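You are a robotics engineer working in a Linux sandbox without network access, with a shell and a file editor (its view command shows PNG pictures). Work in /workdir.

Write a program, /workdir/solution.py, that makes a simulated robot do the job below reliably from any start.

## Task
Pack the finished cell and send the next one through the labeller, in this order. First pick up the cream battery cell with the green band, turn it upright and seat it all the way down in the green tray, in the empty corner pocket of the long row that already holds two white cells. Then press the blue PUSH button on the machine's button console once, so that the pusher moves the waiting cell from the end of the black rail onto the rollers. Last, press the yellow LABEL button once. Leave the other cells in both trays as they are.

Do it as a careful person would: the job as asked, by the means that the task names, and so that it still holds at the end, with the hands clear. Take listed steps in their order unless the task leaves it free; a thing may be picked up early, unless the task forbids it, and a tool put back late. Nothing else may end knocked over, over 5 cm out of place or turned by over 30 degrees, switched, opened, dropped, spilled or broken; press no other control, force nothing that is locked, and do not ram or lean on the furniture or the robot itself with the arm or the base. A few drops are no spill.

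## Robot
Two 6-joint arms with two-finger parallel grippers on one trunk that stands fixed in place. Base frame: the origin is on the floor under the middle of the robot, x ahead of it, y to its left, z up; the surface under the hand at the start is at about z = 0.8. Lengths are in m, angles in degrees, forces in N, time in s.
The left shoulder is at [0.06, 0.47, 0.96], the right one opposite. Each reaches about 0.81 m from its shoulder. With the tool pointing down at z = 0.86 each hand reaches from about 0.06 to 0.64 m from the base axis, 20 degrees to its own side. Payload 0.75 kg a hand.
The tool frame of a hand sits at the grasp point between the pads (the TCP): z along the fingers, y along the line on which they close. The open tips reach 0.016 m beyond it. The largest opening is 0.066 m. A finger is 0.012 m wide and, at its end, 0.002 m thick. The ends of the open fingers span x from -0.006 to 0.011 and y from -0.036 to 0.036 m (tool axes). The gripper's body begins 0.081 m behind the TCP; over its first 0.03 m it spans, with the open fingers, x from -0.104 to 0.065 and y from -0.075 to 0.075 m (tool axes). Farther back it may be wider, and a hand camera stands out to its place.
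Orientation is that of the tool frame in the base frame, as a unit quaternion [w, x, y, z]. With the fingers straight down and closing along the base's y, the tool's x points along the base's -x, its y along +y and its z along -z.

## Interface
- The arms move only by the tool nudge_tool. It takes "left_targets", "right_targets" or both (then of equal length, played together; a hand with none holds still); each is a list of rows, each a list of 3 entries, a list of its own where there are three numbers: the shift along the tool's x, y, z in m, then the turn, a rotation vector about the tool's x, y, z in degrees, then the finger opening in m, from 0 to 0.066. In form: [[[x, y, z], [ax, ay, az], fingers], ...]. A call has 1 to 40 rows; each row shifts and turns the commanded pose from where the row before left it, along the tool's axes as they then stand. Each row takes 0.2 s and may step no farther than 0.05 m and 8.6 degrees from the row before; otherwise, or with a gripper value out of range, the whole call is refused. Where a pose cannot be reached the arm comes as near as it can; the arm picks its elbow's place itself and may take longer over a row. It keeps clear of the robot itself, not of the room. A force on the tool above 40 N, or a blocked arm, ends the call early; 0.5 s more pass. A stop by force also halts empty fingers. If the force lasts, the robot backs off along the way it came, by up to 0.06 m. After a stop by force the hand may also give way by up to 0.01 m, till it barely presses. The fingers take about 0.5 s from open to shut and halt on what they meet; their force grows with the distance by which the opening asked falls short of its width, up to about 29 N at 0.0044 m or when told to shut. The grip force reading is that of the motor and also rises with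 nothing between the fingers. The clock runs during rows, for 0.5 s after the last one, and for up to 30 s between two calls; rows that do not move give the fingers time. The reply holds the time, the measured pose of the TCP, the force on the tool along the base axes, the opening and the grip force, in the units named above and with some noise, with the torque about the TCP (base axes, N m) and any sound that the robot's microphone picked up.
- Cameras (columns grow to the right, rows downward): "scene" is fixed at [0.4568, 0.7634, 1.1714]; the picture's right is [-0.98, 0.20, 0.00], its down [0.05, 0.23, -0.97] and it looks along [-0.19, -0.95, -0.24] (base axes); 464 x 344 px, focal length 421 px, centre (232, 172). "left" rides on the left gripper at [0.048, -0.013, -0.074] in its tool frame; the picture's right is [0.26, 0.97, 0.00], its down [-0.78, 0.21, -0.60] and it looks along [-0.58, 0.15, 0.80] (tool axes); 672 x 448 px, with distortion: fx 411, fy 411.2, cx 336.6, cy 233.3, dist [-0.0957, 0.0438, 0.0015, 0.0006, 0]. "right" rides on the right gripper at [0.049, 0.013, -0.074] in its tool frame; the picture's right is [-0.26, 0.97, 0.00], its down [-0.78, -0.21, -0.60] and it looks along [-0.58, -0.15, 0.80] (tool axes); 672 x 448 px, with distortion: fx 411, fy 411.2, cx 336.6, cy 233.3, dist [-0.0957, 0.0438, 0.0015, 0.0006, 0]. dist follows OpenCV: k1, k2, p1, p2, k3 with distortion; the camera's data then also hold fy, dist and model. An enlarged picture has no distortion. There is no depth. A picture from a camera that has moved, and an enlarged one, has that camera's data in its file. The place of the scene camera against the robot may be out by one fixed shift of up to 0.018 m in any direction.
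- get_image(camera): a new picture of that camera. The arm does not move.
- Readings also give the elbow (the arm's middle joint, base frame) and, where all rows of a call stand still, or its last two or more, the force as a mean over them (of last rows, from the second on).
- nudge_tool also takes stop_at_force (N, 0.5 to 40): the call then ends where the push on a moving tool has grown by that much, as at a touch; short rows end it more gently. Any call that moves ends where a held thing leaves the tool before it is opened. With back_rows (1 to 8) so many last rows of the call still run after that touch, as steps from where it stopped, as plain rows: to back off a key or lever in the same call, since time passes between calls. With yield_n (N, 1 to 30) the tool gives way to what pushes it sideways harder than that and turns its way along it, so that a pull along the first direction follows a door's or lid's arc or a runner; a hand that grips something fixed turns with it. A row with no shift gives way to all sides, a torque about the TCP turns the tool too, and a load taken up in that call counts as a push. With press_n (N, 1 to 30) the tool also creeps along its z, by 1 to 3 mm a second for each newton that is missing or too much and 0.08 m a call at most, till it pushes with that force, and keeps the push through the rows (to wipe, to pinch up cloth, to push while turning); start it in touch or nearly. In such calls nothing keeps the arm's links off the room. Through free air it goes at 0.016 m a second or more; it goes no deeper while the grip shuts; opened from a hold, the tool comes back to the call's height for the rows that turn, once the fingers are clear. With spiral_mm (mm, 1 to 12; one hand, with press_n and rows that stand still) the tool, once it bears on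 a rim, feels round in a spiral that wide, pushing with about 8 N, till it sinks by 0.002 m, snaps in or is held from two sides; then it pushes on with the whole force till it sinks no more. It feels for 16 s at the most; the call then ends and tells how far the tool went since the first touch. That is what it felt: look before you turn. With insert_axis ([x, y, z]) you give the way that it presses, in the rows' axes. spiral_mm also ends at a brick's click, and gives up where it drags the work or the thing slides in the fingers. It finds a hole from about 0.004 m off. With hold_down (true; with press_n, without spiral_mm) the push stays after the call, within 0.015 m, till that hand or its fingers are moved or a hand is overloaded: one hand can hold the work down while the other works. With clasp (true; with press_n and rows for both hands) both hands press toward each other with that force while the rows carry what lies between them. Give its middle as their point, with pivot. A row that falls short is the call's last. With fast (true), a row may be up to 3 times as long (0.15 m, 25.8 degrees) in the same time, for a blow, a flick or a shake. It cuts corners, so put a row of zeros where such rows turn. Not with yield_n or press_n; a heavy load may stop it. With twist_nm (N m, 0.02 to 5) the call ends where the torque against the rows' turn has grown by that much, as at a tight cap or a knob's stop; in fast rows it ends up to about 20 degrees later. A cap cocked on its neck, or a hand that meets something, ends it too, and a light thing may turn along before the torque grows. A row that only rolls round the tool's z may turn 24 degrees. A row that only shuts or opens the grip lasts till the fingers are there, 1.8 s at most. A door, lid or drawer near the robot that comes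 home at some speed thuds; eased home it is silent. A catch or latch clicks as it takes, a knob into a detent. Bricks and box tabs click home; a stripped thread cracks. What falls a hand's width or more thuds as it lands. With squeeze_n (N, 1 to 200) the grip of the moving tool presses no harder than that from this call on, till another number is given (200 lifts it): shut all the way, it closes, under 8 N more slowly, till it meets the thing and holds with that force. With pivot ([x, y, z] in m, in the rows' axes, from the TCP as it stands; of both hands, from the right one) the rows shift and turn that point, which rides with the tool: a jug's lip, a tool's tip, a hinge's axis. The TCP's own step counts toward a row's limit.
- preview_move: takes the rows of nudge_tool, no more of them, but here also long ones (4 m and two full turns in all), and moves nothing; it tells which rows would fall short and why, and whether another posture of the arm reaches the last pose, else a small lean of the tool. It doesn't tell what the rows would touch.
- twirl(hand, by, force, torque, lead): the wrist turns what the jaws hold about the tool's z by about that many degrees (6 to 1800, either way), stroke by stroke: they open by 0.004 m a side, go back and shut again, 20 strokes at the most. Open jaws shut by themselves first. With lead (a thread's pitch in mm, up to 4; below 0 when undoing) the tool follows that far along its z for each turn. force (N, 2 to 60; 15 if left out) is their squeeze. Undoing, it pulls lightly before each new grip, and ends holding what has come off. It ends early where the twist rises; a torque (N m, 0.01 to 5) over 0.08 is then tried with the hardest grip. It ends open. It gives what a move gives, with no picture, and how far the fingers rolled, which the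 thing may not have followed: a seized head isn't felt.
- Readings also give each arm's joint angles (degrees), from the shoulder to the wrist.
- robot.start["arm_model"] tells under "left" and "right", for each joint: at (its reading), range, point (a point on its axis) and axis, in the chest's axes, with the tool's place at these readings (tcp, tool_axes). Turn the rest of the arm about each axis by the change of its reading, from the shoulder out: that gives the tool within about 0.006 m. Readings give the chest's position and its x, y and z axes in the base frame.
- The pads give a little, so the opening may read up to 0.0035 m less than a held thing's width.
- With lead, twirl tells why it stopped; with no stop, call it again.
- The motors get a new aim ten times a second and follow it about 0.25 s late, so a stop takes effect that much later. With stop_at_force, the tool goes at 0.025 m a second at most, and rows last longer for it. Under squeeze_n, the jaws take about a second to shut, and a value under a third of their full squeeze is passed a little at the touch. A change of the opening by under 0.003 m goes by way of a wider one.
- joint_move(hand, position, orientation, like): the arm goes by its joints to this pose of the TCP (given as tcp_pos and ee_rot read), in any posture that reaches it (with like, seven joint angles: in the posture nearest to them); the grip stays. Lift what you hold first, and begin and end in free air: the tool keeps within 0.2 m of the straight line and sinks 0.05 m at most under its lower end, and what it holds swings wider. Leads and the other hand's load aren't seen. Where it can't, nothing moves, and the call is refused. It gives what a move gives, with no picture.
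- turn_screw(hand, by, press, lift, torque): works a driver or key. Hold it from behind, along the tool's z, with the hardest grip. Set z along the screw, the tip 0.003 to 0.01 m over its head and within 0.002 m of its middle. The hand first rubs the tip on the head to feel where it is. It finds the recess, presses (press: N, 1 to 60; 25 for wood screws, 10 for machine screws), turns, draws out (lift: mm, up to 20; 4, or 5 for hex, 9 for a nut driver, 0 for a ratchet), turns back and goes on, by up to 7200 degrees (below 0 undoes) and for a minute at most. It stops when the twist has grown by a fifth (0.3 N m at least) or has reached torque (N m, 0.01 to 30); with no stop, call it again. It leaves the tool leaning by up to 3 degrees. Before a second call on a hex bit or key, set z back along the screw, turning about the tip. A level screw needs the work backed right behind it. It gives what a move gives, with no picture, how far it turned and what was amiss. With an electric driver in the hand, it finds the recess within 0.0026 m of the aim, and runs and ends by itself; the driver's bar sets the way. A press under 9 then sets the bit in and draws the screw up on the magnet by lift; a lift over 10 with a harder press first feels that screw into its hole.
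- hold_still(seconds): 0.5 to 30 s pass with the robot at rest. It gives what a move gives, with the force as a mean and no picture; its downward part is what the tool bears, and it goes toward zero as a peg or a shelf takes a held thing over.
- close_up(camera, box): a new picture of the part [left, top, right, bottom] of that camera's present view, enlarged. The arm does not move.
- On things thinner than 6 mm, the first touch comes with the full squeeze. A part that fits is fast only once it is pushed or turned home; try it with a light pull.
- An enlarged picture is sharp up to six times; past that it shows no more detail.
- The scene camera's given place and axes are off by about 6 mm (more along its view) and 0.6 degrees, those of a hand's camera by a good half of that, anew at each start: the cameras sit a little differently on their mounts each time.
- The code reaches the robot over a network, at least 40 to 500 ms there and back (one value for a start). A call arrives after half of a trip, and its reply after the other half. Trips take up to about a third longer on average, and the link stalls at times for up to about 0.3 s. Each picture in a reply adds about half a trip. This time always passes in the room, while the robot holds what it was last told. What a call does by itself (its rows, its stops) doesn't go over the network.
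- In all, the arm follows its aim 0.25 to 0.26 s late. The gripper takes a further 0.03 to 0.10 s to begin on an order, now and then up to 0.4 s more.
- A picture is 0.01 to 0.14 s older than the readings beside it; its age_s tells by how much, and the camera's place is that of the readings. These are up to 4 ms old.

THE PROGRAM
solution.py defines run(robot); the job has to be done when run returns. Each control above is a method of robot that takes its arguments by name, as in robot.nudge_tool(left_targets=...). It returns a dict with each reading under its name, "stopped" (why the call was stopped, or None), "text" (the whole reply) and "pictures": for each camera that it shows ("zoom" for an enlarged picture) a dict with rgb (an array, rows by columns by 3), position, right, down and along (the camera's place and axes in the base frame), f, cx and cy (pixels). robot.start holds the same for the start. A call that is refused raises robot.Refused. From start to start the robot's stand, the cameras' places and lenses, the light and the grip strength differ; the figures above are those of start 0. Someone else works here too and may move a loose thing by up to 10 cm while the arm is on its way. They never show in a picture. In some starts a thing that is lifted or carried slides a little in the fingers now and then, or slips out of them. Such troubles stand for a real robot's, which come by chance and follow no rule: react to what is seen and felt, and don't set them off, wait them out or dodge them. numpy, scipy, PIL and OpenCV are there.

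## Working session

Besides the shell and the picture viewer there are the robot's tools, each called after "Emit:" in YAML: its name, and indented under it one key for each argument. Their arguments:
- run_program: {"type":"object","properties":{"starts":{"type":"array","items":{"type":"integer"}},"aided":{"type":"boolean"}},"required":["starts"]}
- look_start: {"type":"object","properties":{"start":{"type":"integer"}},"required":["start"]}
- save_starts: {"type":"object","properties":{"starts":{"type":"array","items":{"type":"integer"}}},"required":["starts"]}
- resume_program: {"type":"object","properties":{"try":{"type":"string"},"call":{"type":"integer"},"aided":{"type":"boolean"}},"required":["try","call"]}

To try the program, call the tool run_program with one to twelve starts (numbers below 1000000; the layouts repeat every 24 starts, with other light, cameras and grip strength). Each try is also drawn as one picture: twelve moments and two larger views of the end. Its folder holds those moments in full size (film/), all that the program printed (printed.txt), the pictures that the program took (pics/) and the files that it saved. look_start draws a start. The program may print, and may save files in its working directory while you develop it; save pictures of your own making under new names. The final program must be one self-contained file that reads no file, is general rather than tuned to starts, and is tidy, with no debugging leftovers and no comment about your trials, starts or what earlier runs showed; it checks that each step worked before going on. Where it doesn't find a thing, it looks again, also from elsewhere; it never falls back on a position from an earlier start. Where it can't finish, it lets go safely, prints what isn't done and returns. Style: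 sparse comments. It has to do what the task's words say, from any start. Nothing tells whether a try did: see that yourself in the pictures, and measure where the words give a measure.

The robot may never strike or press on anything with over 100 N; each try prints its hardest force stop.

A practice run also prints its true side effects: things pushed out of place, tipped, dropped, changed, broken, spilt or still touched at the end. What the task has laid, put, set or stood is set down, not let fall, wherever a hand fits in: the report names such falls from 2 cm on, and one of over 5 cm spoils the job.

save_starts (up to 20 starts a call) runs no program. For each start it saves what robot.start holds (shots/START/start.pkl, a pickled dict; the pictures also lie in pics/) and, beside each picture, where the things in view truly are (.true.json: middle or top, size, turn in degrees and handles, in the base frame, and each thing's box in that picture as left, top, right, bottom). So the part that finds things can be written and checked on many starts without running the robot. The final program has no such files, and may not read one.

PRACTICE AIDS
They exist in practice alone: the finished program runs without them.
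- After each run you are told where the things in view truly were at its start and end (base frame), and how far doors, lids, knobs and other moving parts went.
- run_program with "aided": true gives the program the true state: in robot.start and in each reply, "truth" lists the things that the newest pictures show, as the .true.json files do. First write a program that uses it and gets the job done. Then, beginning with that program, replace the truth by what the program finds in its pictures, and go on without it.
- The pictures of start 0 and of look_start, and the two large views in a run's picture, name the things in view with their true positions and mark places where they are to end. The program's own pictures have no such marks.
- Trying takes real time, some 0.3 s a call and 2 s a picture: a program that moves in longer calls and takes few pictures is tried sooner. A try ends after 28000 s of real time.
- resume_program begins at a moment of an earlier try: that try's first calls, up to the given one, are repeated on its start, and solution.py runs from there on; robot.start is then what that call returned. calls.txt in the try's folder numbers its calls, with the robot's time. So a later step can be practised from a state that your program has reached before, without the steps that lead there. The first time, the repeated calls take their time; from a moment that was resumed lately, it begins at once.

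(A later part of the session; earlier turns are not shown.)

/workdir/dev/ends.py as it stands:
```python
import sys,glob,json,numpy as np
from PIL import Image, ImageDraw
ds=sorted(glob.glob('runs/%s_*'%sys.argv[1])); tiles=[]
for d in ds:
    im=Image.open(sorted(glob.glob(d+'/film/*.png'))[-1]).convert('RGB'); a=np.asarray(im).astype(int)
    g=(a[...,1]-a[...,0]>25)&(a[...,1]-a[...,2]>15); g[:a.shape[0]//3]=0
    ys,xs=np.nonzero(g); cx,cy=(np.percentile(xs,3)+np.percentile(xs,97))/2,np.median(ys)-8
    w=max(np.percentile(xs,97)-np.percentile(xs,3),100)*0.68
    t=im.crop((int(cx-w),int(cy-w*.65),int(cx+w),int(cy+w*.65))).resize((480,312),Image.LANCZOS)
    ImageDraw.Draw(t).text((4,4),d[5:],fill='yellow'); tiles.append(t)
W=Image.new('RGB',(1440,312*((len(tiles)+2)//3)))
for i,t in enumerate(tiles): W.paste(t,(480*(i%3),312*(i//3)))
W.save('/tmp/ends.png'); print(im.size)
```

View /tmp/ends.png

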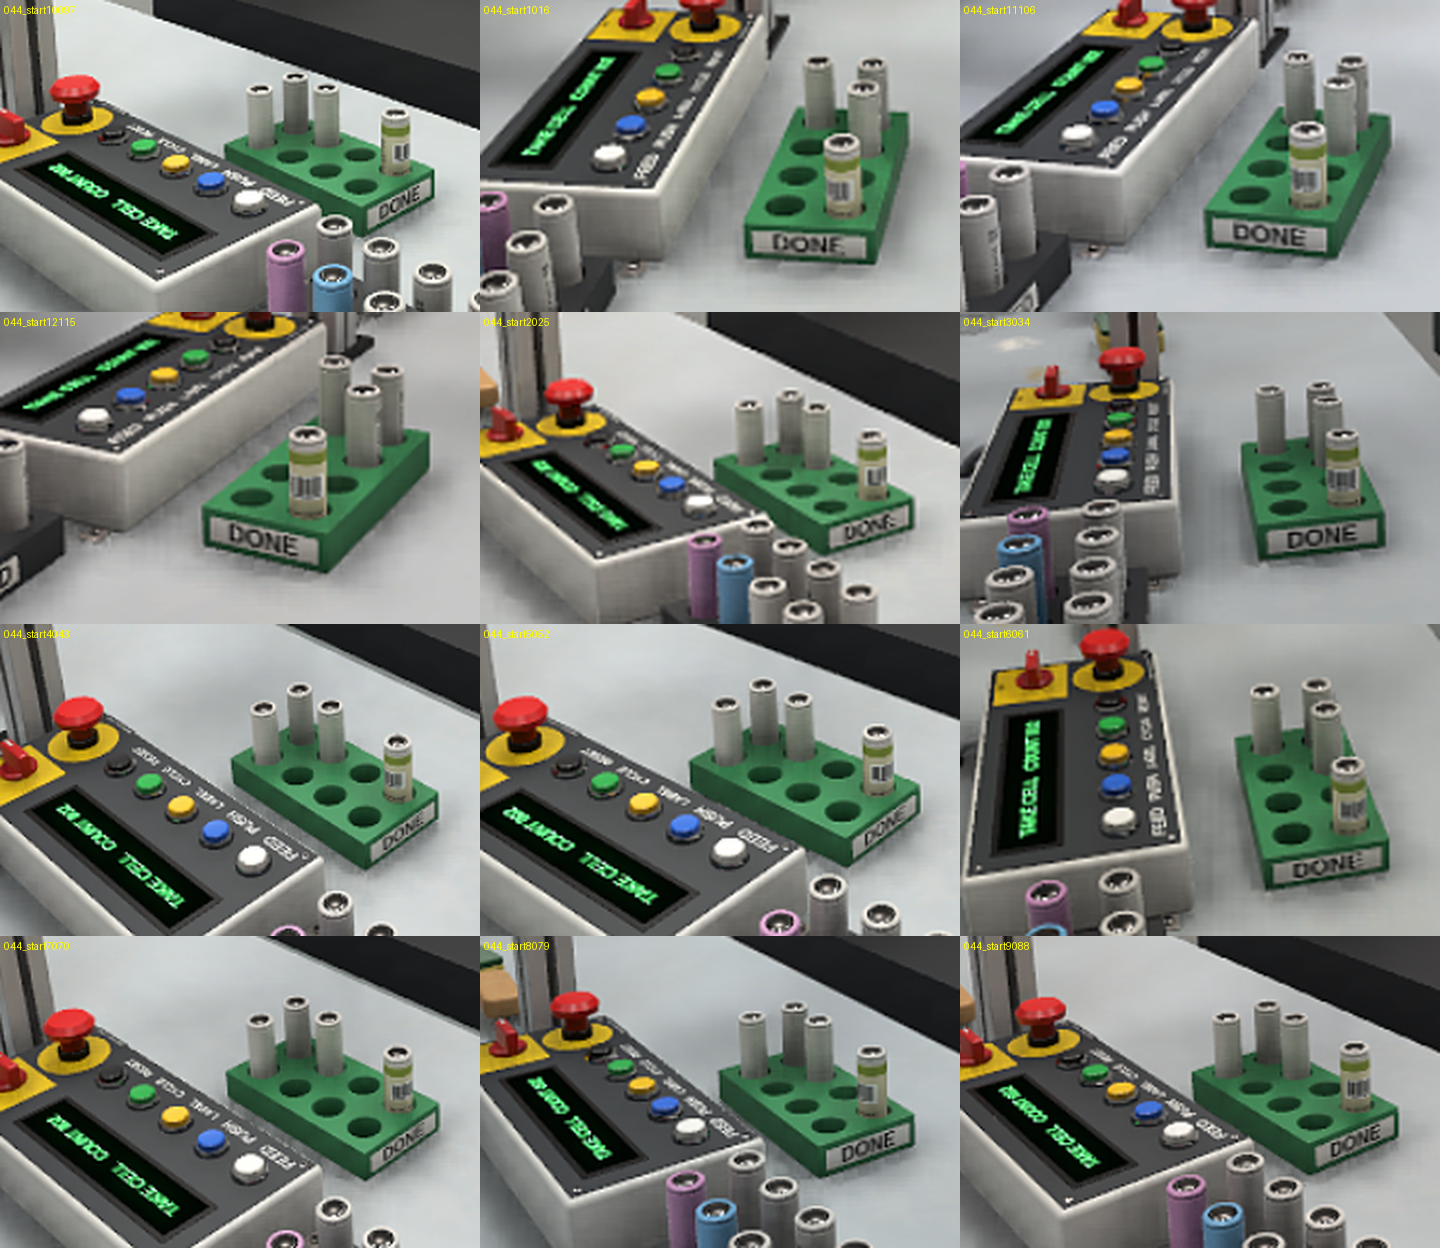

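Emit:
run_program:
  starts: [24020,48021,72022,96023,120000,144001,168002,192003,216004,240005,264006,288007]

```text
start 24020: the program ran to its end; ended at 235 s after 88 calls; force stops 0; side effects: none; picture: runs/045_start24020/film.png
truly, at the start (base frame, m): labelled cell middle [0.38, 0.095, 0.811], turned 0.0 degrees; green finished tray pocket two top [0.371, -0.033, 0.803], turned -180.0 degrees; blue push button middle [0.517, -0.069, 0.857], slid to -0.0 (shut 0.0, open 0.003); yellow label button middle [0.517, -0.109, 0.857], slid to -0.0 (shut 0.0, open 0.003); stock cell middle [0.371, -0.147, 0.838], turned -90.0 degrees; stock cell middle [0.371, -0.109, 0.838], turned -90.0 degrees; stock cell middle [0.409, -0.147, 0.838], turned -90.0 degrees; green finished tray middle [0.39, -0.09, 0.813], turned -180.0 degrees; red emergency stop middle [0.517, -0.242, 0.877], slid to 0.0 (shut 0.0, open 0.006); green cycle button middle [0.517, -0.149, 0.857], slid to -0.0 (shut 0.0, open 0.003); black reset button middle [0.517, -0.189, 0.857], slid to -0.0 (shut 0.0, open 0.003); white feed button middle [0.517, -0.029, 0.857], slid to -0.0 (shut 0.0, open 0.003); new cell middle [0.519, 0.091, 0.838], turned -99.0 degrees; new cell middle [0.519, 0.053, 0.838], turned -61.0 degrees; new cell middle [0.519, 0.129, 0.838], turned 94.0 degrees; red main switch middle [0.571, -0.242, 0.862], turned to 90.0 degrees (shut 0.0, open 90.0)
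truly, at the end (base frame, m): labelled cell middle [0.371, -0.033, 0.838], turned 90.0 degrees; green finished tray pocket two top [0.371, -0.034, 0.803], turned -180.0 degrees; blue push button middle [0.517, -0.069, 0.857], slid to -0.0 (shut 0.0, open 0.003); yellow label button middle [0.517, -0.109, 0.857], slid to -0.0 (shut 0.0, open 0.003); stock cell middle [0.371, -0.148, 0.838], turned -90.0 degrees; stock cell middle [0.409, -0.148, 0.838], turned -90.0 degrees; stock cell middle [0.371, -0.11, 0.838], turned -90.0 degrees; red emergency stop middle [0.517, -0.242, 0.877], slid to 0.0 (shut 0.0, open 0.006); black reset button middle [0.517, -0.189, 0.857], slid to -0.0 (shut 0.0, open 0.003); green finished tray middle [0.39, -0.091, 0.813], turned -180.0 degrees; green cycle button middle [0.517, -0.149, 0.857], slid to -0.0 (shut 0.0, open 0.003)
truly, parts that move: blue push button slides from 0 (shut) to 3 (open) mm: -0 at the start, -0 to 3 on the way, -0 at the end; yellow label button slides from 0 (shut) to 3 (open) mm: -0 at the start, -0 to 3 on the way, -0 at the end; red emergency stop slides from 0 (shut) to 6 (open) mm: 0 at the start, 0 to 0 on the way, 0 at the end; green cycle button slides from 0 (shut) to 3 (open) mm: -0 at the start, -0 to -0 on the way, -0 at the end; black reset button slides from 0 (shut) to 3 (open) mm: -0 at the start, -0 to -0 on the way, -0 at the end; white feed button slides from 0 (shut) to 3 (open) mm: -0 at the start, -0 to -0 on the way, -0 at the end; red main switch turns from 0 (shut) to 90 (open) degrees: 90 at the start, 90 to 90 on the way, 90 at the end; red tester probe slides from 0 (shut) to 13 (open) mm: 0 at the start, 0 to 0 on the way, 0 at the end

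start 48021: the program ran to its end; ended at 256 s after 84 calls; force stops 0; side effects: none; picture: runs/045_start48021/film.png
truly, at the start (base frame, m): labelled cell middle [0.38, 0.145, 0.811], turned 0.0 degrees; green finished tray pocket two top [0.371, 0.017, 0.803], turned 180.0 degrees; blue push button middle [0.517, -0.019, 0.857], slid to -0.0 (shut 0.0, open 0.003); yellow label button middle [0.517, -0.059, 0.857], slid to -0.0 (shut 0.0, open 0.003); stock cell middle [0.371, -0.097, 0.838], turned -90.0 degrees; stock cell middle [0.371, -0.059, 0.838], turned -90.0 degrees; stock cell middle [0.409, -0.097, 0.838], turned -90.0 degrees; green finished tray middle [0.39, -0.04, 0.813], turned 180.0 degrees; red emergency stop middle [0.517, -0.192, 0.877], slid to 0.0 (shut 0.0, open 0.006); black reset button middle [0.517, -0.139, 0.857], slid to -0.0 (shut 0.0, open 0.003); green cycle button middle [0.517, -0.099, 0.857], slid to -0.0 (shut 0.0, open 0.003); new cell middle [0.519, 0.179, 0.838], turned 94.0 degrees; new cell middle [0.519, 0.141, 0.838], turned -99.0 degrees; new cell middle [0.519, 0.217, 0.838], turned -111.0 degrees; new cell middle [0.519, 0.103, 0.838], turned -61.0 degrees; white feed button middle [0.517, 0.021, 0.857], slid to -0.0 (shut 0.0, open 0.003)
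truly, at the end (base frame, m): labelled cell middle [0.373, 0.015, 0.838], turned 19.0 degrees; green finished tray pocket two top [0.372, 0.016, 0.803], turned 180.0 degrees; blue push button middle [0.517, -0.019, 0.857], slid to -0.0 (shut 0.0, open 0.003); yellow label button middle [0.517, -0.059, 0.857], slid to -0.0 (shut 0.0, open 0.003); stock cell middle [0.371, -0.098, 0.838], turned -90.0 degrees; red emergency stop middle [0.517, -0.192, 0.877], slid to 0.0 (shut 0.0, open 0.006); stock cell middle [0.409, -0.098, 0.838], turned -90.0 degrees; stock cell middle [0.372, -0.06, 0.838], turned -90.0 degrees; cleaning brush middle [0.52, -0.42, 0.817], turned -96.0 degrees; new cell middle [0.519, 0.217, 0.838], turned -111.0 degrees; black reset button middle [0.517, -0.139, 0.857], slid to -0.0 (shut 0.0, open 0.003); new cell middle [0.519, 0.179, 0.838], turned 94.0 degrees
truly, parts that move: blue push button slides from 0 (shut) to 3 (open) mm: -0 at the start, -0 to 3 on the way, -0 at the end; yellow label button slides from 0 (shut) to 3 (open) mm: -0 at the start, -0 to 3 on the way, -0 at the end; red emergency stop slides from 0 (shut) to 6 (open) mm: 0 at the start, 0 to 0 on the way, 0 at the end; black reset button slides from 0 (shut) to 3 (open) mm: -0 at the start, -0 to -0 on the way, -0 at the end; green cycle button slides from 0 (shut) to 3 (open) mm: -0 at the start, -0 to -0 on the way, -0 at the end; white feed button slides from 0 (shut) to 3 (open) mm: -0 at the start, -0 to -0 on the way, -0 at the end; red main switch turns from 0 (shut) to 90 (open) degrees: 90 at the start, 90 to 90 on the way, 90 at the end

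start 72022: the program ran to its end; ended at 253 s after 86 calls; force stops 0; side effects: none; picture: runs/045_start72022/film.png
truly, at the start (base frame, m): labelled cell middle [0.38, 0.095, 0.811], turned 0.0 degrees; green finished tray pocket two top [0.371, -0.033, 0.803], turned -180.0 degrees; blue push button middle [0.517, -0.069, 0.857], slid to -0.0 (shut 0.0, open 0.003); yellow label button middle [0.517, -0.109, 0.857], slid to -0.0 (shut 0.0, open 0.003); stock cell middle [0.371, -0.147, 0.838], turned -90.0 degrees; stock cell middle [0.371, -0.109, 0.838], turned -90.0 degrees; stock cell middle [0.409, -0.147, 0.838], turned -90.0 degrees; green finished tray middle [0.39, -0.09, 0.813], turned -180.0 degrees; new cell middle [0.519, 0.091, 0.838], turned -99.0 degrees; new cell middle [0.519, 0.129, 0.838], turned 94.0 degrees; new cell middle [0.519, 0.053, 0.838], turned -61.0 degrees; white feed button middle [0.517, -0.029, 0.857], slid to -0.0 (shut 0.0, open 0.003); new cell middle [0.519, 0.167, 0.838], turned -110.0 degrees; green cycle button middle [0.517, -0.149, 0.857], slid to -0.0 (shut 0.0, open 0.003); blue returned cell middle [0.557, 0.091, 0.838], turned -70.0 degrees; red emergency stop middle [0.517, -0.242, 0.877], slid to 0.0 (shut 0.0, open 0.006)
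truly, at the end (base frame, m): labelled cell middle [0.372, -0.032, 0.838], turned 91.0 degrees; green finished tray pocket two top [0.371, -0.033, 0.803], turned 180.0 degrees; blue push button middle [0.517, -0.069, 0.857], slid to -0.0 (shut 0.0, open 0.003); yellow label button middle [0.517, -0.109, 0.857], slid to -0.0 (shut 0.0, open 0.003); stock cell middle [0.371, -0.147, 0.838], turned -90.0 degrees; stock cell middle [0.409, -0.147, 0.838], turned -90.0 degrees; stock cell middle [0.371, -0.109, 0.838], turned -90.0 degrees; green finished tray middle [0.39, -0.09, 0.813], turned 180.0 degrees; green cycle button middle [0.517, -0.149, 0.857], slid to -0.0 (shut 0.0, open 0.003); new cell middle [0.519, 0.167, 0.838], turned -110.0 degrees
truly, parts that move: blue push button slides from 0 (shut) to 3 (open) mm: -0 at the start, -0 to 3 on the way, -0 at the end; yellow label button slides from 0 (shut) to 3 (open) mm: -0 at the start, -0 to 3 on the way, -0 at the end; white feed button slides from 0 (shut) to 3 (open) mm: -0 at the start, -0 to -0 on the way, -0 at the end; green cycle button slides from 0 (shut) to 3 (open) mm: -0 at the start, -0 to -0 on the way, -0 at the end; red emergency stop slides from 0 (shut) to 6 (open) mm: 0 at the start, 0 to 0 on the way, 0 at the end; black reset button slides from 0 (shut) to 3 (open) mm: -0 at the start, -0 to -0 on the way, -0 at the end; red tester probe slides from 0 (shut) to 13 (open) mm: 0 at the start, 0 to 0 on the way, 0 at the end; red main switch turns from 0 (shut) to 90 (open) degrees: 90 at the start, 90 to 90 on the way, 90 at the end

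start 96023: the program ran to its end; ended at 230 s after 87 calls; force stops 0; side effects: none; picture: runs/045_start96023/film.png
truly, at the start (base frame, m): labelled cell middle [0.38, 0.095, 0.811], turned 0.0 degrees; green finished tray pocket two top [0.371, -0.033, 0.803], turned -180.0 degrees; blue push button middle [0.517, -0.069, 0.857], slid to -0.0 (shut 0.0, open 0.003); yellow label button middle [0.517, -0.109, 0.857], slid to -0.0 (shut 0.0, open 0.003); stock cell middle [0.371, -0.147, 0.838], turned -90.0 degrees; stock cell middle [0.371, -0.109, 0.838], turned -90.0 degrees; stock cell middle [0.409, -0.147, 0.838], turned -90.0 degrees; red emergency stop middle [0.517, -0.242, 0.877], slid to 0.0 (shut 0.0, open 0.006); green finished tray middle [0.39, -0.09, 0.813], turned -180.0 degrees; black reset button middle [0.517, -0.189, 0.857], slid to -0.0 (shut 0.0, open 0.003); green cycle button middle [0.517, -0.149, 0.857], slid to -0.0 (shut 0.0, open 0.003); new cell middle [0.519, 0.091, 0.838], turned -99.0 degrees; new cell middle [0.519, 0.053, 0.838], turned -61.0 degrees; new cell middle [0.519, 0.129, 0.838], turned 94.0 degrees; white feed button middle [0.517, -0.029, 0.857], slid to -0.0 (shut 0.0, open 0.003); new cell middle [0.519, 0.167, 0.838], turned -110.0 degrees
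truly, at the end (base frame, m): labelled cell middle [0.372, -0.033, 0.838], turned 89.0 degrees; green finished tray pocket two top [0.371, -0.033, 0.803], turned 180.0 degrees; blue push button middle [0.517, -0.069, 0.857], slid to -0.0 (shut 0.0, open 0.003); yellow label button middle [0.517, -0.109, 0.857], slid to -0.0 (shut 0.0, open 0.003); stock cell middle [0.371, -0.147, 0.838], turned -90.0 degrees; stock cell middle [0.409, -0.147, 0.838], turned -90.0 degrees; red emergency stop middle [0.517, -0.242, 0.877], slid to 0.0 (shut 0.0, open 0.006); stock cell middle [0.371, -0.109, 0.838], turned -90.0 degrees; black reset button middle [0.517, -0.189, 0.857], slid to -0.0 (shut 0.0, open 0.003); green finished tray middle [0.39, -0.09, 0.813], turned 180.0 degrees; green cycle button middle [0.517, -0.149, 0.857], slid to -0.0 (shut 0.0, open 0.003); new cell middle [0.519, 0.167, 0.838], turned -110.0 degrees; red main switch middle [0.571, -0.242, 0.862], turned to 90.0 degrees (shut 0.0, open 90.0)
truly, parts that move: blue push button slides from 0 (shut) to 3 (open) mm: -0 at the start, -0 to 3 on the way, -0 at the end; yellow label button slides from 0 (shut) to 3 (open) mm: -0 at the start, -0 to 3 on the way, -0 at the end; red emergency stop slides from 0 (shut) to 6 (open) mm: 0 at the start, 0 to 0 on the way, 0 at the end; black reset button slides from 0 (shut) to 3 (open) mm: -0 at the start, -0 to -0 on the way, -0 at the end; green cycle button slides from 0 (shut) to 3 (open) mm: -0 at the start, -0 to -0 on the way, -0 at the end; white feed button slides from 0 (shut) to 3 (open) mm: -0 at the start, -0 to -0 on the way, -0 at the end; red main switch turns from 0 (shut) to 90 (open) degrees: 90 at the start, 90 to 90 on the way, 90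 at the end; tester contact pin slides from 0 (shut) to 4 (open) mm: -0 at the start, -0 to -0 on the way, -0 at the end

start 120000: the program ran to its end; ended at 244 s after 85 calls; force stops 0; side effects: none; picture: runs/045_start120000/film.png
truly, at the start (base frame, m): labelled cell middle [0.38, 0.195, 0.811], turned 0.0 degrees; green finished tray pocket two top [0.371, 0.067, 0.803], turned 180.0 degrees; blue push button middle [0.517, 0.031, 0.857], slid to -0.0 (shut 0.0, open 0.003); yellow label button middle [0.517, -0.009, 0.857], slid to -0.0 (shut 0.0, open 0.003); stock cell middle [0.371, -0.047, 0.838], turned -90.0 degrees; stock cell middle [0.371, -0.009, 0.838], turned -90.0 degrees; stock cell middle [0.409, -0.047, 0.838], turned -90.0 degrees; green finished tray middle [0.39, 0.01, 0.813], turned 180.0 degrees; new cell middle [0.519, 0.191, 0.838], turned -99.0 degrees; new cell middle [0.519, 0.153, 0.838], turned -61.0 degrees; white feed button middle [0.517, 0.071, 0.857], slid to -0.0 (shut 0.0, open 0.003); new cell middle [0.519, 0.229, 0.838], turned 94.0 degrees; red emergency stop middle [0.517, -0.142, 0.877], slid to 0.0 (shut 0.0, open 0.006); new cell middle [0.519, 0.267, 0.838], turned -111.0 degrees; black reset button middle [0.517, -0.089, 0.857], slid to -0.0 (shut 0.0, open 0.003); green cycle button middle [0.517, -0.049, 0.857], slid to -0.0 (shut 0.0, open 0.003)
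truly, at the end (base frame, m): labelled cell middle [0.373, 0.065, 0.838], turned 20.0 degrees; green finished tray pocket two top [0.372, 0.066, 0.803], turned 180.0 degrees; blue push button middle [0.517, 0.031, 0.857], slid to -0.0 (shut 0.0, open 0.003); yellow label button middle [0.517, -0.009, 0.857], slid to -0.0 (shut 0.0, open 0.003); new cell middle [0.519, 0.267, 0.838], turned -111.0 degrees; new cell middle [0.519, 0.229, 0.838], turned 94.0 degrees; new cell middle [0.519, 0.191, 0.838], turned -99.0 degrees; cleaning brush middle [0.52, -0.37, 0.817], turned -96.0 degrees; red emergency stop middle [0.517, -0.142, 0.877], slid to 0.0 (shut 0.0, open 0.006); stock cell middle [0.371, -0.048, 0.838], turned -90.0 degrees; new cell middle [0.519, 0.153, 0.838], turned -61.0 degrees; new cell middle [0.557, 0.229, 0.838], turned 46.0 degrees
truly, parts that move: blue push button slides from 0 (shut) to 3 (open) mm: -0 at the start, -0 to 3 on the way, -0 at the end; yellow label button slides from 0 (shut) to 3 (open) mm: -0 at the start, -0 to 3 on the way, -0 at the end; white feed button slides from 0 (shut) to 3 (open) mm: -0 at the start, -0 to -0 on the way, -0 at the end; red emergency stop slides from 0 (shut) to 6 (open) mm: 0 at the start, 0 to 0 on the way, 0 at the end; black reset button slides from 0 (shut) to 3 (open) mm: -0 at the start, -0 to -0 on the way, -0 at the end; green cycle button slides from 0 (shut) to 3 (open) mm: -0 at the start, -0 to -0 on the way, -0 at the end; red main switch turns from 0 (shut) to 90 (open) degrees: 90 at the start, 90 to 90 on the way, 90 at the end

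start 144001: the program ran to its end; ended at 241 s after 90 calls; force stops 0; side effects: none; picture: runs/045_start144001/film.png
truly, at the start (base frame, m): labelled cell middle [0.38, 0.145, 0.811], turned 0.0 degrees; green finished tray pocket two top [0.371, 0.017, 0.803], turned 180.0 degrees; blue push button middle [0.517, -0.019, 0.857], slid to -0.0 (shut 0.0, open 0.003); yellow label button middle [0.517, -0.059, 0.857], slid to -0.0 (shut 0.0, open 0.003); stock cell middle [0.371, -0.097, 0.838], turned -90.0 degrees; stock cell middle [0.371, -0.059, 0.838], turned -90.0 degrees; stock cell middle [0.409, -0.097, 0.838], turned -90.0 degrees; green finished tray middle [0.39, -0.04, 0.813], turned 180.0 degrees; red emergency stop middle [0.517, -0.192, 0.877], slid to 0.0 (shut 0.0, open 0.006); green cycle button middle [0.517, -0.099, 0.857], slid to -0.0 (shut 0.0, open 0.003); black reset button middle [0.517, -0.139, 0.857], slid to -0.0 (shut 0.0, open 0.003); new cell middle [0.519, 0.141, 0.838], turned -99.0 degrees; new cell middle [0.519, 0.103, 0.838], turned -61.0 degrees; white feed button middle [0.517, 0.021, 0.857], slid to -0.0 (shut 0.0, open 0.003); new cell middle [0.519, 0.179, 0.838], turned 94.0 degrees; new cell middle [0.519, 0.217, 0.838], turned -111.0 degrees
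truly, at the end (base frame, m): labelled cell middle [0.372, 0.016, 0.838], turned 111.0 degrees; green finished tray pocket two top [0.371, 0.016, 0.803], turned -180.0 degrees; blue push button middle [0.517, -0.019, 0.857], slid to -0.0 (shut 0.0, open 0.003); yellow label button middle [0.517, -0.059, 0.857], slid to -0.0 (shut 0.0, open 0.003); stock cell middle [0.371, -0.098, 0.838], turned -90.0 degrees; red emergency stop middle [0.517, -0.192, 0.877], slid to 0.0 (shut 0.0, open 0.006); stock cell middle [0.409, -0.098, 0.838], turned -90.0 degrees; stock cell middle [0.371, -0.06, 0.838], turned -90.0 degrees; new cell middle [0.519, 0.217, 0.838], turned -111.0 degrees; cleaning brush middle [0.52, -0.42, 0.817], turned -96.0 degrees; new cell middle [0.519, 0.179, 0.838], turned 94.0 degrees; black reset button middle [0.517, -0.139, 0.857], slid to -0.0 (shut 0.0, open 0.003)
truly, parts that move: blue push button slides from 0 (shut) to 3 (open) mm: -0 at the start, -0 to 3 on the way, -0 at the end; yellow label button slides from 0 (shut) to 3 (open) mm: -0 at the start, -0 to 3 on the way, -0 at the end; red emergency stop slides from 0 (shut) to 6 (open) mm: 0 at the start, 0 to 0 on the way, 0 at the end; green cycle button slides from 0 (shut) to 3 (open) mm: -0 at the start, -0 to -0 on the way, -0 at the end; black reset button slides from 0 (shut) to 3 (open) mm: -0 at the start, -0 to -0 on the way, -0 at the end; white feed button slides from 0 (shut) to 3 (open) mm: -0 at the start, -0 to -0 on the way, -0 at the end; red main switch turns from 0 (shut) to 90 (open) degrees: 90 at the start, 90 to 90 on the way, 90 at the end

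start 168002: the program ran to its end; ended at 267 s after 88 calls; force stops 0; side effects: none; picture: runs/045_start168002/film.png
truly, at the start (base frame, m): labelled cell middle [0.38, 0.095, 0.811], turned 0.0 degrees; green finished tray pocket two top [0.371, -0.033, 0.803], turned 180.0 degrees; blue push button middle [0.517, -0.069, 0.857], slid to -0.0 (shut 0.0, open 0.003); yellow label button middle [0.517, -0.109, 0.857], slid to -0.0 (shut 0.0, open 0.003); stock cell middle [0.371, -0.109, 0.838], turned -90.0 degrees; stock cell middle [0.371, -0.147, 0.838], turned -90.0 degrees; stock cell middle [0.409, -0.147, 0.838], turned -90.0 degrees; green finished tray middle [0.39, -0.09, 0.813], turned 180.0 degrees; green cycle button middle [0.517, -0.149, 0.857], slid to -0.0 (shut 0.0, open 0.003); black reset button middle [0.517, -0.189, 0.857], slid to -0.0 (shut 0.0, open 0.003); new cell middle [0.519, 0.091, 0.838], turned -99.0 degrees; red emergency stop middle [0.517, -0.242, 0.877], slid to 0.0 (shut 0.0, open 0.006); new cell middle [0.519, 0.129, 0.838], turned 94.0 degrees; new cell middle [0.519, 0.053, 0.838], turned -61.0 degrees; white feed button middle [0.517, -0.029, 0.857], slid to -0.0 (shut 0.0, open 0.003); new cell middle [0.519, 0.167, 0.838], turned -111.0 degrees
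truly, at the end (base frame, m): labelled cell middle [0.372, -0.031, 0.838], turned 92.0 degrees; green finished tray pocket two top [0.371, -0.032, 0.803], turned 180.0 degrees; blue push button middle [0.517, -0.069, 0.857], slid to -0.0 (shut 0.0, open 0.003); yellow label button middle [0.517, -0.109, 0.857], slid to -0.0 (shut 0.0, open 0.003); stock cell middle [0.371, -0.146, 0.838], turned -90.0 degrees; stock cell middle [0.409, -0.146, 0.838], turned -90.0 degrees; red emergency stop middle [0.517, -0.242, 0.877], slid to 0.0 (shut 0.0, open 0.006); stock cell middle [0.371, -0.108, 0.838], turned -90.0 degrees; red tester probe middle [0.522, 0.38, 0.856], slid to 0.0 (shut 0.0, open 0.013); green finished tray middle [0.39, -0.089, 0.813], turned 180.0 degrees; red main switch middle [0.571, -0.242, 0.862], turned to 90.0 degrees (shut 0.0, open 90.0)
truly, parts that move: blue push button slides from 0 (shut) to 3 (open) mm: -0 at the start, -0 to 3 on the way, -0 at the end; yellow label button slides from 0 (shut) to 3 (open) mm: -0 at the start, -0 to 3 on the way, -0 at the end; green cycle button slides from 0 (shut) to 3 (open) mm: -0 at the start, -0 to -0 on the way, -0 at the end; black reset button slides from 0 (shut) to 3 (open) mm: -0 at the start, -0 to -0 on the way, -0 at the end; red emergency stop slides from 0 (shut) to 6 (open) mm: 0 at the start, 0 to 0 on the way, 0 at the end; white feed button slides from 0 (shut) to 3 (open) mm: -0 at the start, -0 to -0 on the way, -0 at the end; red main switch turns from 0 (shut) to 90 (open) degrees: 90 at the start, 90 to 90 on the way, 90 at the end; red tester probe slides from 0 (shut) to 13 (open) mm: 0 at the start, 0 to 0 on the way, 0 at the end

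start 192003: the program ran to its end; ended at 254 s after 88 calls; force stops 0; side effects: none; picture: runs/045_start192003/film.png
truly, at the start (base frame, m): labelled cell middle [0.38, 0.195, 0.811], turned 0.0 degrees; green finished tray pocket two top [0.371, 0.067, 0.803], turned 180.0 degrees; blue push button middle [0.517, 0.031, 0.857], slid to -0.0 (shut 0.0, open 0.003); yellow label button middle [0.517, -0.009, 0.857], slid to -0.0 (shut 0.0, open 0.003); stock cell middle [0.371, -0.047, 0.838], turned -90.0 degrees; stock cell middle [0.371, -0.009, 0.838], turned -90.0 degrees; stock cell middle [0.409, -0.047, 0.838], turned -90.0 degrees; green finished tray middle [0.39, 0.01, 0.813], turned 180.0 degrees; red emergency stop middle [0.517, -0.142, 0.877], slid to 0.0 (shut 0.0, open 0.006); black reset button middle [0.517, -0.089, 0.857], slid to -0.0 (shut 0.0, open 0.003); green cycle button middle [0.517, -0.049, 0.857], slid to -0.0 (shut 0.0, open 0.003); white feed button middle [0.517, 0.071, 0.857], slid to -0.0 (shut 0.0, open 0.003); new cell middle [0.519, 0.153, 0.838], turned -61.0 degrees; new cell middle [0.519, 0.191, 0.838], turned -99.0 degrees; new cell middle [0.519, 0.229, 0.838], turned 94.0 degrees; red main switch middle [0.571, -0.142, 0.862], turned to 90.0 degrees (shut 0.0, open 90.0)
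truly, at the end (base frame, m): labelled cell middle [0.371, 0.067, 0.838], turned 29.0 degrees; green finished tray pocket two top [0.371, 0.067, 0.803], turned 180.0 degrees; blue push button middle [0.517, 0.031, 0.857], slid to -0.0 (shut 0.0, open 0.003); yellow label button middle [0.517, -0.009, 0.857], slid to -0.0 (shut 0.0, open 0.003); new cell middle [0.519, 0.267, 0.838], turned -111.0 degrees; new cell middle [0.519, 0.229, 0.838], turned 94.0 degrees; cleaning brush middle [0.52, -0.37, 0.817], turned -96.0 degrees; new cell middle [0.519, 0.191, 0.838], turned -99.0 degrees; red emergency stop middle [0.517, -0.142, 0.877], slid to 0.0 (shut 0.0, open 0.006); stock cell middle [0.371, -0.047, 0.838], turned -90.0 degrees; new cell middle [0.557, 0.267, 0.838], turned 129.0 degrees
truly, parts that move: blue push button slides from 0 (shut) to 3 (open) mm: -0 at the start, -0 to 3 on the way, -0 at the end; yellow label button slides from 0 (shut) to 3 (open) mm: -0 at the start, -0 to 3 on the way, -0 at the end; red emergency stop slides from 0 (shut) to 6 (open) mm: 0 at the start, 0 to 0 on the way, 0 at the end; black reset button slides from 0 (shut) to 3 (open) mm: -0 at the start, -0 to -0 on the way, -0 at the end; green cycle button slides from 0 (shut) to 3 (open) mm: -0 at the start, -0 to -0 on the way, -0 at the end; white feed button slides from 0 (shut) to 3 (open) mm: -0 at the start, -0 to -0 on the way, -0 at the end; red main switch turns from 0 (shut) to 90 (open) degrees: 90 at the start, 90 to 90 on the way, 90 at the end; red tester probe slides from 0 (shut) to 13 (open) mm: 0 at the start, 0 to 0 on the way, 0 at the end

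start 216004: the program ran to its end; ended at 364 s after 151 calls; force stops 0; side effects: none; picture: runs/045_start216004/film.png
truly, at the start (base frame, m): labelled cell middle [0.38, 0.145, 0.811], turned 0.0 degrees; green finished tray pocket two top [0.371, 0.017, 0.803], turned 180.0 degrees; blue push button middle [0.517, -0.019, 0.857], slid to -0.0 (shut 0.0, open 0.003); yellow label button middle [0.517, -0.059, 0.857], slid to -0.0 (shut 0.0, open 0.003); stock cell middle [0.371, -0.097, 0.838], turned -90.0 degrees; stock cell middle [0.371, -0.059, 0.838], turned -90.0 degrees; stock cell middle [0.409, -0.097, 0.838], turned -90.0 degrees; green finished tray middle [0.39, -0.04, 0.813], turned 180.0 degrees; new cell middle [0.519, 0.141, 0.838], turned -99.0 degrees; new cell middle [0.519, 0.179, 0.838], turned 94.0 degrees; new cell middle [0.519, 0.103, 0.838], turned -61.0 degrees; new cell middle [0.519, 0.217, 0.838], turned -111.0 degrees; red emergency stop middle [0.517, -0.192, 0.877], slid to 0.0 (shut 0.0, open 0.006); green cycle button middle [0.517, -0.099, 0.857], slid to -0.0 (shut 0.0, open 0.003); white feed button middle [0.517, 0.021, 0.857], slid to -0.0 (shut 0.0, open 0.003); black reset button middle [0.517, -0.139, 0.857], slid to -0.0 (shut 0.0, open 0.003)
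truly, at the end (base frame, m): labelled cell middle [0.371, 0.016, 0.838], turned 112.0 degrees; green finished tray pocket two top [0.37, 0.016, 0.803], turned -180.0 degrees; blue push button middle [0.517, -0.019, 0.857], slid to -0.0 (shut 0.0, open 0.003); yellow label button middle [0.517, -0.059, 0.857], slid to -0.0 (shut 0.0, open 0.003); stock cell middle [0.371, -0.098, 0.838], turned -90.0 degrees; red emergency stop middle [0.517, -0.192, 0.877], slid to 0.0 (shut 0.0, open 0.006); stock cell middle [0.409, -0.098, 0.838], turned -90.0 degrees; stock cell middle [0.371, -0.06, 0.838], turned -90.0 degrees; new cell middle [0.519, 0.217, 0.838], turned -111.0 degrees; cleaning brush middle [0.52, -0.42, 0.817], turned -96.0 degrees; black reset button middle [0.517, -0.139, 0.857], slid to -0.0 (shut 0.0, open 0.003); new cell middle [0.519, 0.179, 0.838], turned 94.0 degrees
truly, parts that move: blue push button slides from 0 (shut) to 3 (open) mm: -0 at the start, -0 to 3 on the way, -0 at the end; yellow label button slides from 0 (shut) to 3 (open) mm: -0 at the start, -0 to 3 on the way, -0 at the end; red emergency stop slides from 0 (shut) to 6 (open) mm: 0 at the start, 0 to 0 on the way, 0 at the end; green cycle button slides from 0 (shut) to 3 (open) mm: -0 at the start, -0 to -0 on the way, -0 at the end; white feed button slides from 0 (shut) to 3 (open) mm: -0 at the start, -0 to -0 on the way, -0 at the end; black reset button slides from 0 (shut) to 3 (open) mm: -0 at the start, -0 to -0 on the way, -0 at the end; red main switch turns from 0 (shut) to 90 (open) degrees: 90 at the start, 90 to 90 on the way, 90 at the end; red tester probe slides from 0 (shut) to 13 (open) mm: 0 at the start, 0 to 0 on the way, 0 at the end

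start 240005: the program ran to its end; ended at 247 s after 85 calls; force stops 0; side effects: none; picture: runs/045_start240005/film.png
truly, at the start (base frame, m): labelled cell middle [0.38, 0.095, 0.811], turned 0.0 degrees; green finished tray pocket two top [0.371, -0.033, 0.803], turned -180.0 degrees; blue push button middle [0.517, -0.069, 0.857], slid to -0.0 (shut 0.0, open 0.003); yellow label button middle [0.517, -0.109, 0.857], slid to -0.0 (shut 0.0, open 0.003); stock cell middle [0.371, -0.147, 0.838], turned -90.0 degrees; stock cell middle [0.371, -0.109, 0.838], turned -90.0 degrees; stock cell middle [0.409, -0.147, 0.838], turned -90.0 degrees; green finished tray middle [0.39, -0.09, 0.813], turned -180.0 degrees; red emergency stop middle [0.517, -0.242, 0.877], slid to 0.0 (shut 0.0, open 0.006); black reset button middle [0.517, -0.189, 0.857], slid to -0.0 (shut 0.0, open 0.003); green cycle button middle [0.517, -0.149, 0.857], slid to -0.0 (shut 0.0, open 0.003); white feed button middle [0.517, -0.029, 0.857], slid to -0.0 (shut 0.0, open 0.003); new cell middle [0.519, 0.053, 0.838], turned -61.0 degrees; new cell middle [0.519, 0.091, 0.838], turned -99.0 degrees; new cell middle [0.519, 0.129, 0.838], turned 94.0 degrees; red main switch middle [0.571, -0.242, 0.862], turned to 90.0 degrees (shut 0.0, open 90.0)
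truly, at the end (base frame, m): labelled cell middle [0.372, -0.034, 0.838], turned 92.0 degrees; green finished tray pocket two top [0.371, -0.034, 0.803], turned -180.0 degrees; blue push button middle [0.517, -0.069, 0.857], slid to -0.0 (shut 0.0, open 0.003); yellow label button middle [0.517, -0.109, 0.857], slid to -0.0 (shut 0.0, open 0.003); stock cell middle [0.371, -0.148, 0.838], turned -90.0 degrees; stock cell middle [0.409, -0.148, 0.838], turned -90.0 degrees; stock cell middle [0.371, -0.11, 0.838], turned -90.0 degrees; red emergency stop middle [0.517, -0.242, 0.877], slid to 0.0 (shut 0.0, open 0.006); black reset button middle [0.517, -0.189, 0.857], slid to -0.0 (shut 0.0, open 0.003); green finished tray middle [0.39, -0.091, 0.813], turned -180.0 degrees; green cycle button middle [0.517, -0.149, 0.857], slid to -0.0 (shut 0.0, open 0.003); red main switch middle [0.571, -0.242, 0.862], turned to 90.0 degrees (shut 0.0, open 90.0)
truly, parts that move: blue push button slides from 0 (shut) to 3 (open) mm: -0 at the start, -0 to 3 on the way, -0 at the end; yellow label button slides from 0 (shut) to 3 (open) mm: -0 at the start, -0 to 3 on the way, -0 at the end; red emergency stop slides from 0 (shut) to 6 (open) mm: 0 at the start, 0 to 0 on the way, 0 at the end; black reset button slides from 0 (shut) to 3 (open) mm: -0 at the start, -0 to -0 on the way, -0 at the end; green cycle button slides from 0 (shut) to 3 (open) mm: -0 at the start, -0 to -0 on the way, -0 at the end; white feed button slides from 0 (shut) to 3 (open) mm: -0 at the start, -0 to -0 on the way, -0 at the end; red main switch turns from 0 (shut) to 90 (open) degrees: 90 at the start, 90 to 90 on the way, 90 at the end; red tester probe slides from 0 (shut) to 13 (open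) mm: 0 at the start, 0 to 0 on the way, 0 at the end

start 264006: the program ran to its end; ended at 226 s after 85 calls; force stops 0; side effects: none; picture: runs/045_start264006/film.png
truly, at the start (base frame, m): labelled cell middle [0.38, 0.195, 0.811], turned 0.0 degrees; green finished tray pocket two top [0.371, 0.067, 0.803], turned -180.0 degrees; blue push button middle [0.517, 0.031, 0.857], slid to -0.0 (shut 0.0, open 0.003); yellow label button middle [0.517, -0.009, 0.857], slid to -0.0 (shut 0.0, open 0.003); stock cell middle [0.371, -0.047, 0.838], turned -90.0 degrees; stock cell middle [0.371, -0.009, 0.838], turned -90.0 degrees; stock cell middle [0.409, -0.047, 0.838], turned -90.0 degrees; green finished tray middle [0.39, 0.01, 0.813], turned -180.0 degrees; red emergency stop middle [0.517, -0.142, 0.877], slid to 0.0 (shut 0.0, open 0.006); green cycle button middle [0.517, -0.049, 0.857], slid to -0.0 (shut 0.0, open 0.003); black reset button middle [0.517, -0.089, 0.857], slid to -0.0 (shut 0.0, open 0.003); new cell middle [0.519, 0.191, 0.838], turned -99.0 degrees; new cell middle [0.519, 0.229, 0.838], turned 94.0 degrees; new cell middle [0.519, 0.153, 0.838], turned -61.0 degrees; white feed button middle [0.517, 0.071, 0.857], slid to -0.0 (shut 0.0, open 0.003); new cell middle [0.519, 0.267, 0.838], turned -110.0 degrees
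truly, at the end (base frame, m): labelled cell middle [0.372, 0.067, 0.838], turned 31.0 degrees; green finished tray pocket two top [0.371, 0.067, 0.803], turned 180.0 degrees; blue push button middle [0.517, 0.031, 0.857], slid to -0.0 (shut 0.0, open 0.003); yellow label button middle [0.517, -0.009, 0.857], slid to -0.0 (shut 0.0, open 0.003); new cell middle [0.519, 0.267, 0.838], turned -110.0 degrees; new cell middle [0.519, 0.229, 0.838], turned 94.0 degrees; red tester probe middle [0.522, 0.48, 0.856], slid to 0.0 (shut 0.0, open 0.013); cleaning brush middle [0.52, -0.37, 0.817], turned -96.0 degrees; red emergency stop middle [0.517, -0.142, 0.877], slid to 0.0 (shut 0.0, open 0.006); new cell middle [0.519, 0.191, 0.838], turned -99.0 degrees; stock cell middle [0.371, -0.047, 0.838], turned -90.0 degrees; new cell middle [0.557, 0.267, 0.838], turned 129.0 degrees
truly, parts that move: blue push button slides from 0 (shut) to 3 (open) mm: -0 at the start, -0 to 3 on the way, -0 at the end; yellow label button slides from 0 (shut) to 3 (open) mm: -0 at the start, -0 to 3 on the way, -0 at the end; red emergency stop slides from 0 (shut) to 6 (open) mm: 0 at the start, 0 to 0 on the way, 0 at the end; green cycle button slides from 0 (shut) to 3 (open) mm: -0 at the start, -0 to -0 on the way, -0 at the end; black reset button slides from 0 (shut) to 3 (open) mm: -0 at the start, -0 to -0 on the way, -0 at the end; white feed button slides from 0 (shut) to 3 (open) mm: -0 at the start, -0 to -0 on the way, -0 at the end; red main switch turns from 0 (shut) to 90 (open) degrees: 90 at the start, 90 to 90 on the way, 90 at the end; red tester probe slides from 0 (shut) to 13 (open) mm: 0 at the start, 0 to 0 on the way, 0 at the end

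start 288007: the program ran to its end; ended at 241 s after 83 calls; force stops 0; side effects: none; picture: runs/045_start288007/film.png
truly, at the start (base frame, m): labelled cell middle [0.38, 0.145, 0.811], turned 0.0 degrees; green finished tray pocket two top [0.371, 0.017, 0.803], turned -180.0 degrees; blue push button middle [0.517, -0.019, 0.857], slid to -0.0 (shut 0.0, open 0.003); yellow label button middle [0.517, -0.059, 0.857], slid to -0.0 (shut 0.0, open 0.003); stock cell middle [0.371, -0.097, 0.838], turned -90.0 degrees; stock cell middle [0.371, -0.059, 0.838], turned -90.0 degrees; stock cell middle [0.409, -0.097, 0.838], turned -90.0 degrees; green finished tray middle [0.39, -0.04, 0.813], turned -180.0 degrees; white feed button middle [0.517, 0.021, 0.857], slid to -0.0 (shut 0.0, open 0.003); new cell middle [0.519, 0.103, 0.838], turned -61.0 degrees; new cell middle [0.519, 0.141, 0.838], turned -99.0 degrees; red emergency stop middle [0.517, -0.192, 0.877], slid to 0.0 (shut 0.0, open 0.006); green cycle button middle [0.517, -0.099, 0.857], slid to -0.0 (shut 0.0, open 0.003); black reset button middle [0.517, -0.139, 0.857], slid to -0.0 (shut 0.0, open 0.003); new cell middle [0.519, 0.179, 0.838], turned 94.0 degrees; new cell middle [0.519, 0.217, 0.838], turned -110.0 degrees
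truly, at the end (base frame, m): labelled cell middle [0.372, 0.019, 0.838], turned 112.0 degrees; green finished tray pocket two top [0.372, 0.018, 0.803], turned 180.0 degrees; blue push button middle [0.517, -0.019, 0.857], slid to -0.0 (shut 0.0, open 0.003); yellow label button middle [0.517, -0.059, 0.857], slid to -0.0 (shut 0.0, open 0.003); stock cell middle [0.371, -0.096, 0.838], turned -90.0 degrees; red emergency stop middle [0.517, -0.192, 0.877], slid to 0.0 (shut 0.0, open 0.006); stock cell middle [0.409, -0.096, 0.838], turned -90.0 degrees; stock cell middle [0.371, -0.058, 0.838], turned -90.0 degrees; black reset button middle [0.517, -0.139, 0.857], slid to -0.0 (shut 0.0, open 0.003)
truly, parts that move: blue push button slides from 0 (shut) to 3 (open) mm: -0 at the start, -0 to 3 on the way, -0 at the end; yellow label button slides from 0 (shut) to 3 (open) mm: -0 at the start, -0 to 3 on the way, -0 at the end; white feed button slides from 0 (shut) to 3 (open) mm: -0 at the start, -0 to -0 on the way, -0 at the end; red emergency stop slides from 0 (shut) to 6 (open) mm: 0 at the start, 0 to 0 on the way, 0 at the end; green cycle button slides from 0 (shut) to 3 (open) mm: -0 at the start, -0 to -0 on the way, -0 at the end; black reset button slides from 0 (shut) to 3 (open) mm: -0 at the start, -0 to -0 on the way, -0 at the end; red main switch turns from 0 (shut) to 90 (open) degrees: 90 at the start, 90 to 90 on the way, 90 at the end; red tester probe slides from 0 (shut) to 13 (open) mm: 0 at the start, 0 to 0 on the way, 0 at the end
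```

```bash
cd /workdir && python3 dev/ends.py 045; cat runs/045_*/printed.txt | wc -c; awk '{printf "%s:%s%s ", $1,$2,substr($4,1,1)}' runs/045_start216004/calls.txt | fold -w 200
```

```text
(640, 400)
0
1:3.8n 2:7.6n 3:12.3n 4:12.4g 5:22.1n 6:23.0n 7:23.1g 8:31.7n 9:31.8g 10:41.9n 11:43.9n 12:44.0g 13:52.1n 14:56.2n 15:56.3g 16:66.0n 17:66.9n 18:67.0g 19:76.1n 20:76.2g 21:86.0n 22:88.7n 23:88.8g 24:1
00.7n 25:104.1n 26:104.3g 27:109.7n 28:109.8g 29:113.1n 30:113.2g 31:117.7n 32:118.1g 33:120.8n 34:120.9g 35:125.8n 36:125.9g 37:129.4n 38:129.5g 39:134.6n 40:135.1g 41:137.8n 42:137.9g 43:142.8n 44:1
42.9g 45:146.3n 46:146.4g 47:150.8n 48:151.2g 49:153.9n 50:154.0g 51:158.9n 52:159.0g 53:162.4n 54:162.5g 55:167.0n 56:167.4g 57:169.8n 58:169.9g 59:174.7n 60:174.8g 61:178.5n 62:179.9n 63:180.1g 64:1
84.4n 65:184.8g 66:186.9n 67:187.1g 68:191.4n 69:191.5g 70:194.8n 71:196.1n 72:196.2g 73:201.1n 74:201.6g 75:203.9n 76:204.0g 77:208.8n 78:208.9g 79:212.1n 80:212.3g 81:216.8n 82:217.3g 83:220.2n 84:2
20.4g 85:225.0n 86:225.1g 87:228.4n 88:230.1n 89:230.2g 90:234.6n 91:234.9g 92:237.2n 93:237.3g 94:241.7n 95:241.8g 96:245.6n 97:245.8g 98:248.4n 99:250.1n 100:252.3n 101:252.5g 102:262.8n 103:265.3n 
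104:265.4g 105:268.1n 106:269.5n 107:271.4n 108:273.2n 109:275.1n 110:276.9n 111:278.8n 112:280.9n 113:282.9n 114:285.0n 115:287.0n 116:287.1g 117:290.2n 118:294.0n 119:295.7n 120:296.0g 121:300.2n 12
2:308.9n 123:311.2n 124:311.3g 125:312.9n 126:314.3n 127:315.8n 128:317.4n 129:318.9n 130:320.3n 131:321.8n 132:323.4n 133:324.5n 134:327.1n 135:331.8h 136:333.6n 137:335.7n 138:337.8n 139:337.9g 140:
339.7n 141:341.1n 142:342.6n 143:344.0n 144:345.5n 145:346.9n 146:348.4n 147:350.0n 148:351.1n 149:353.7n 150:358.3h 151:364.0n 
```

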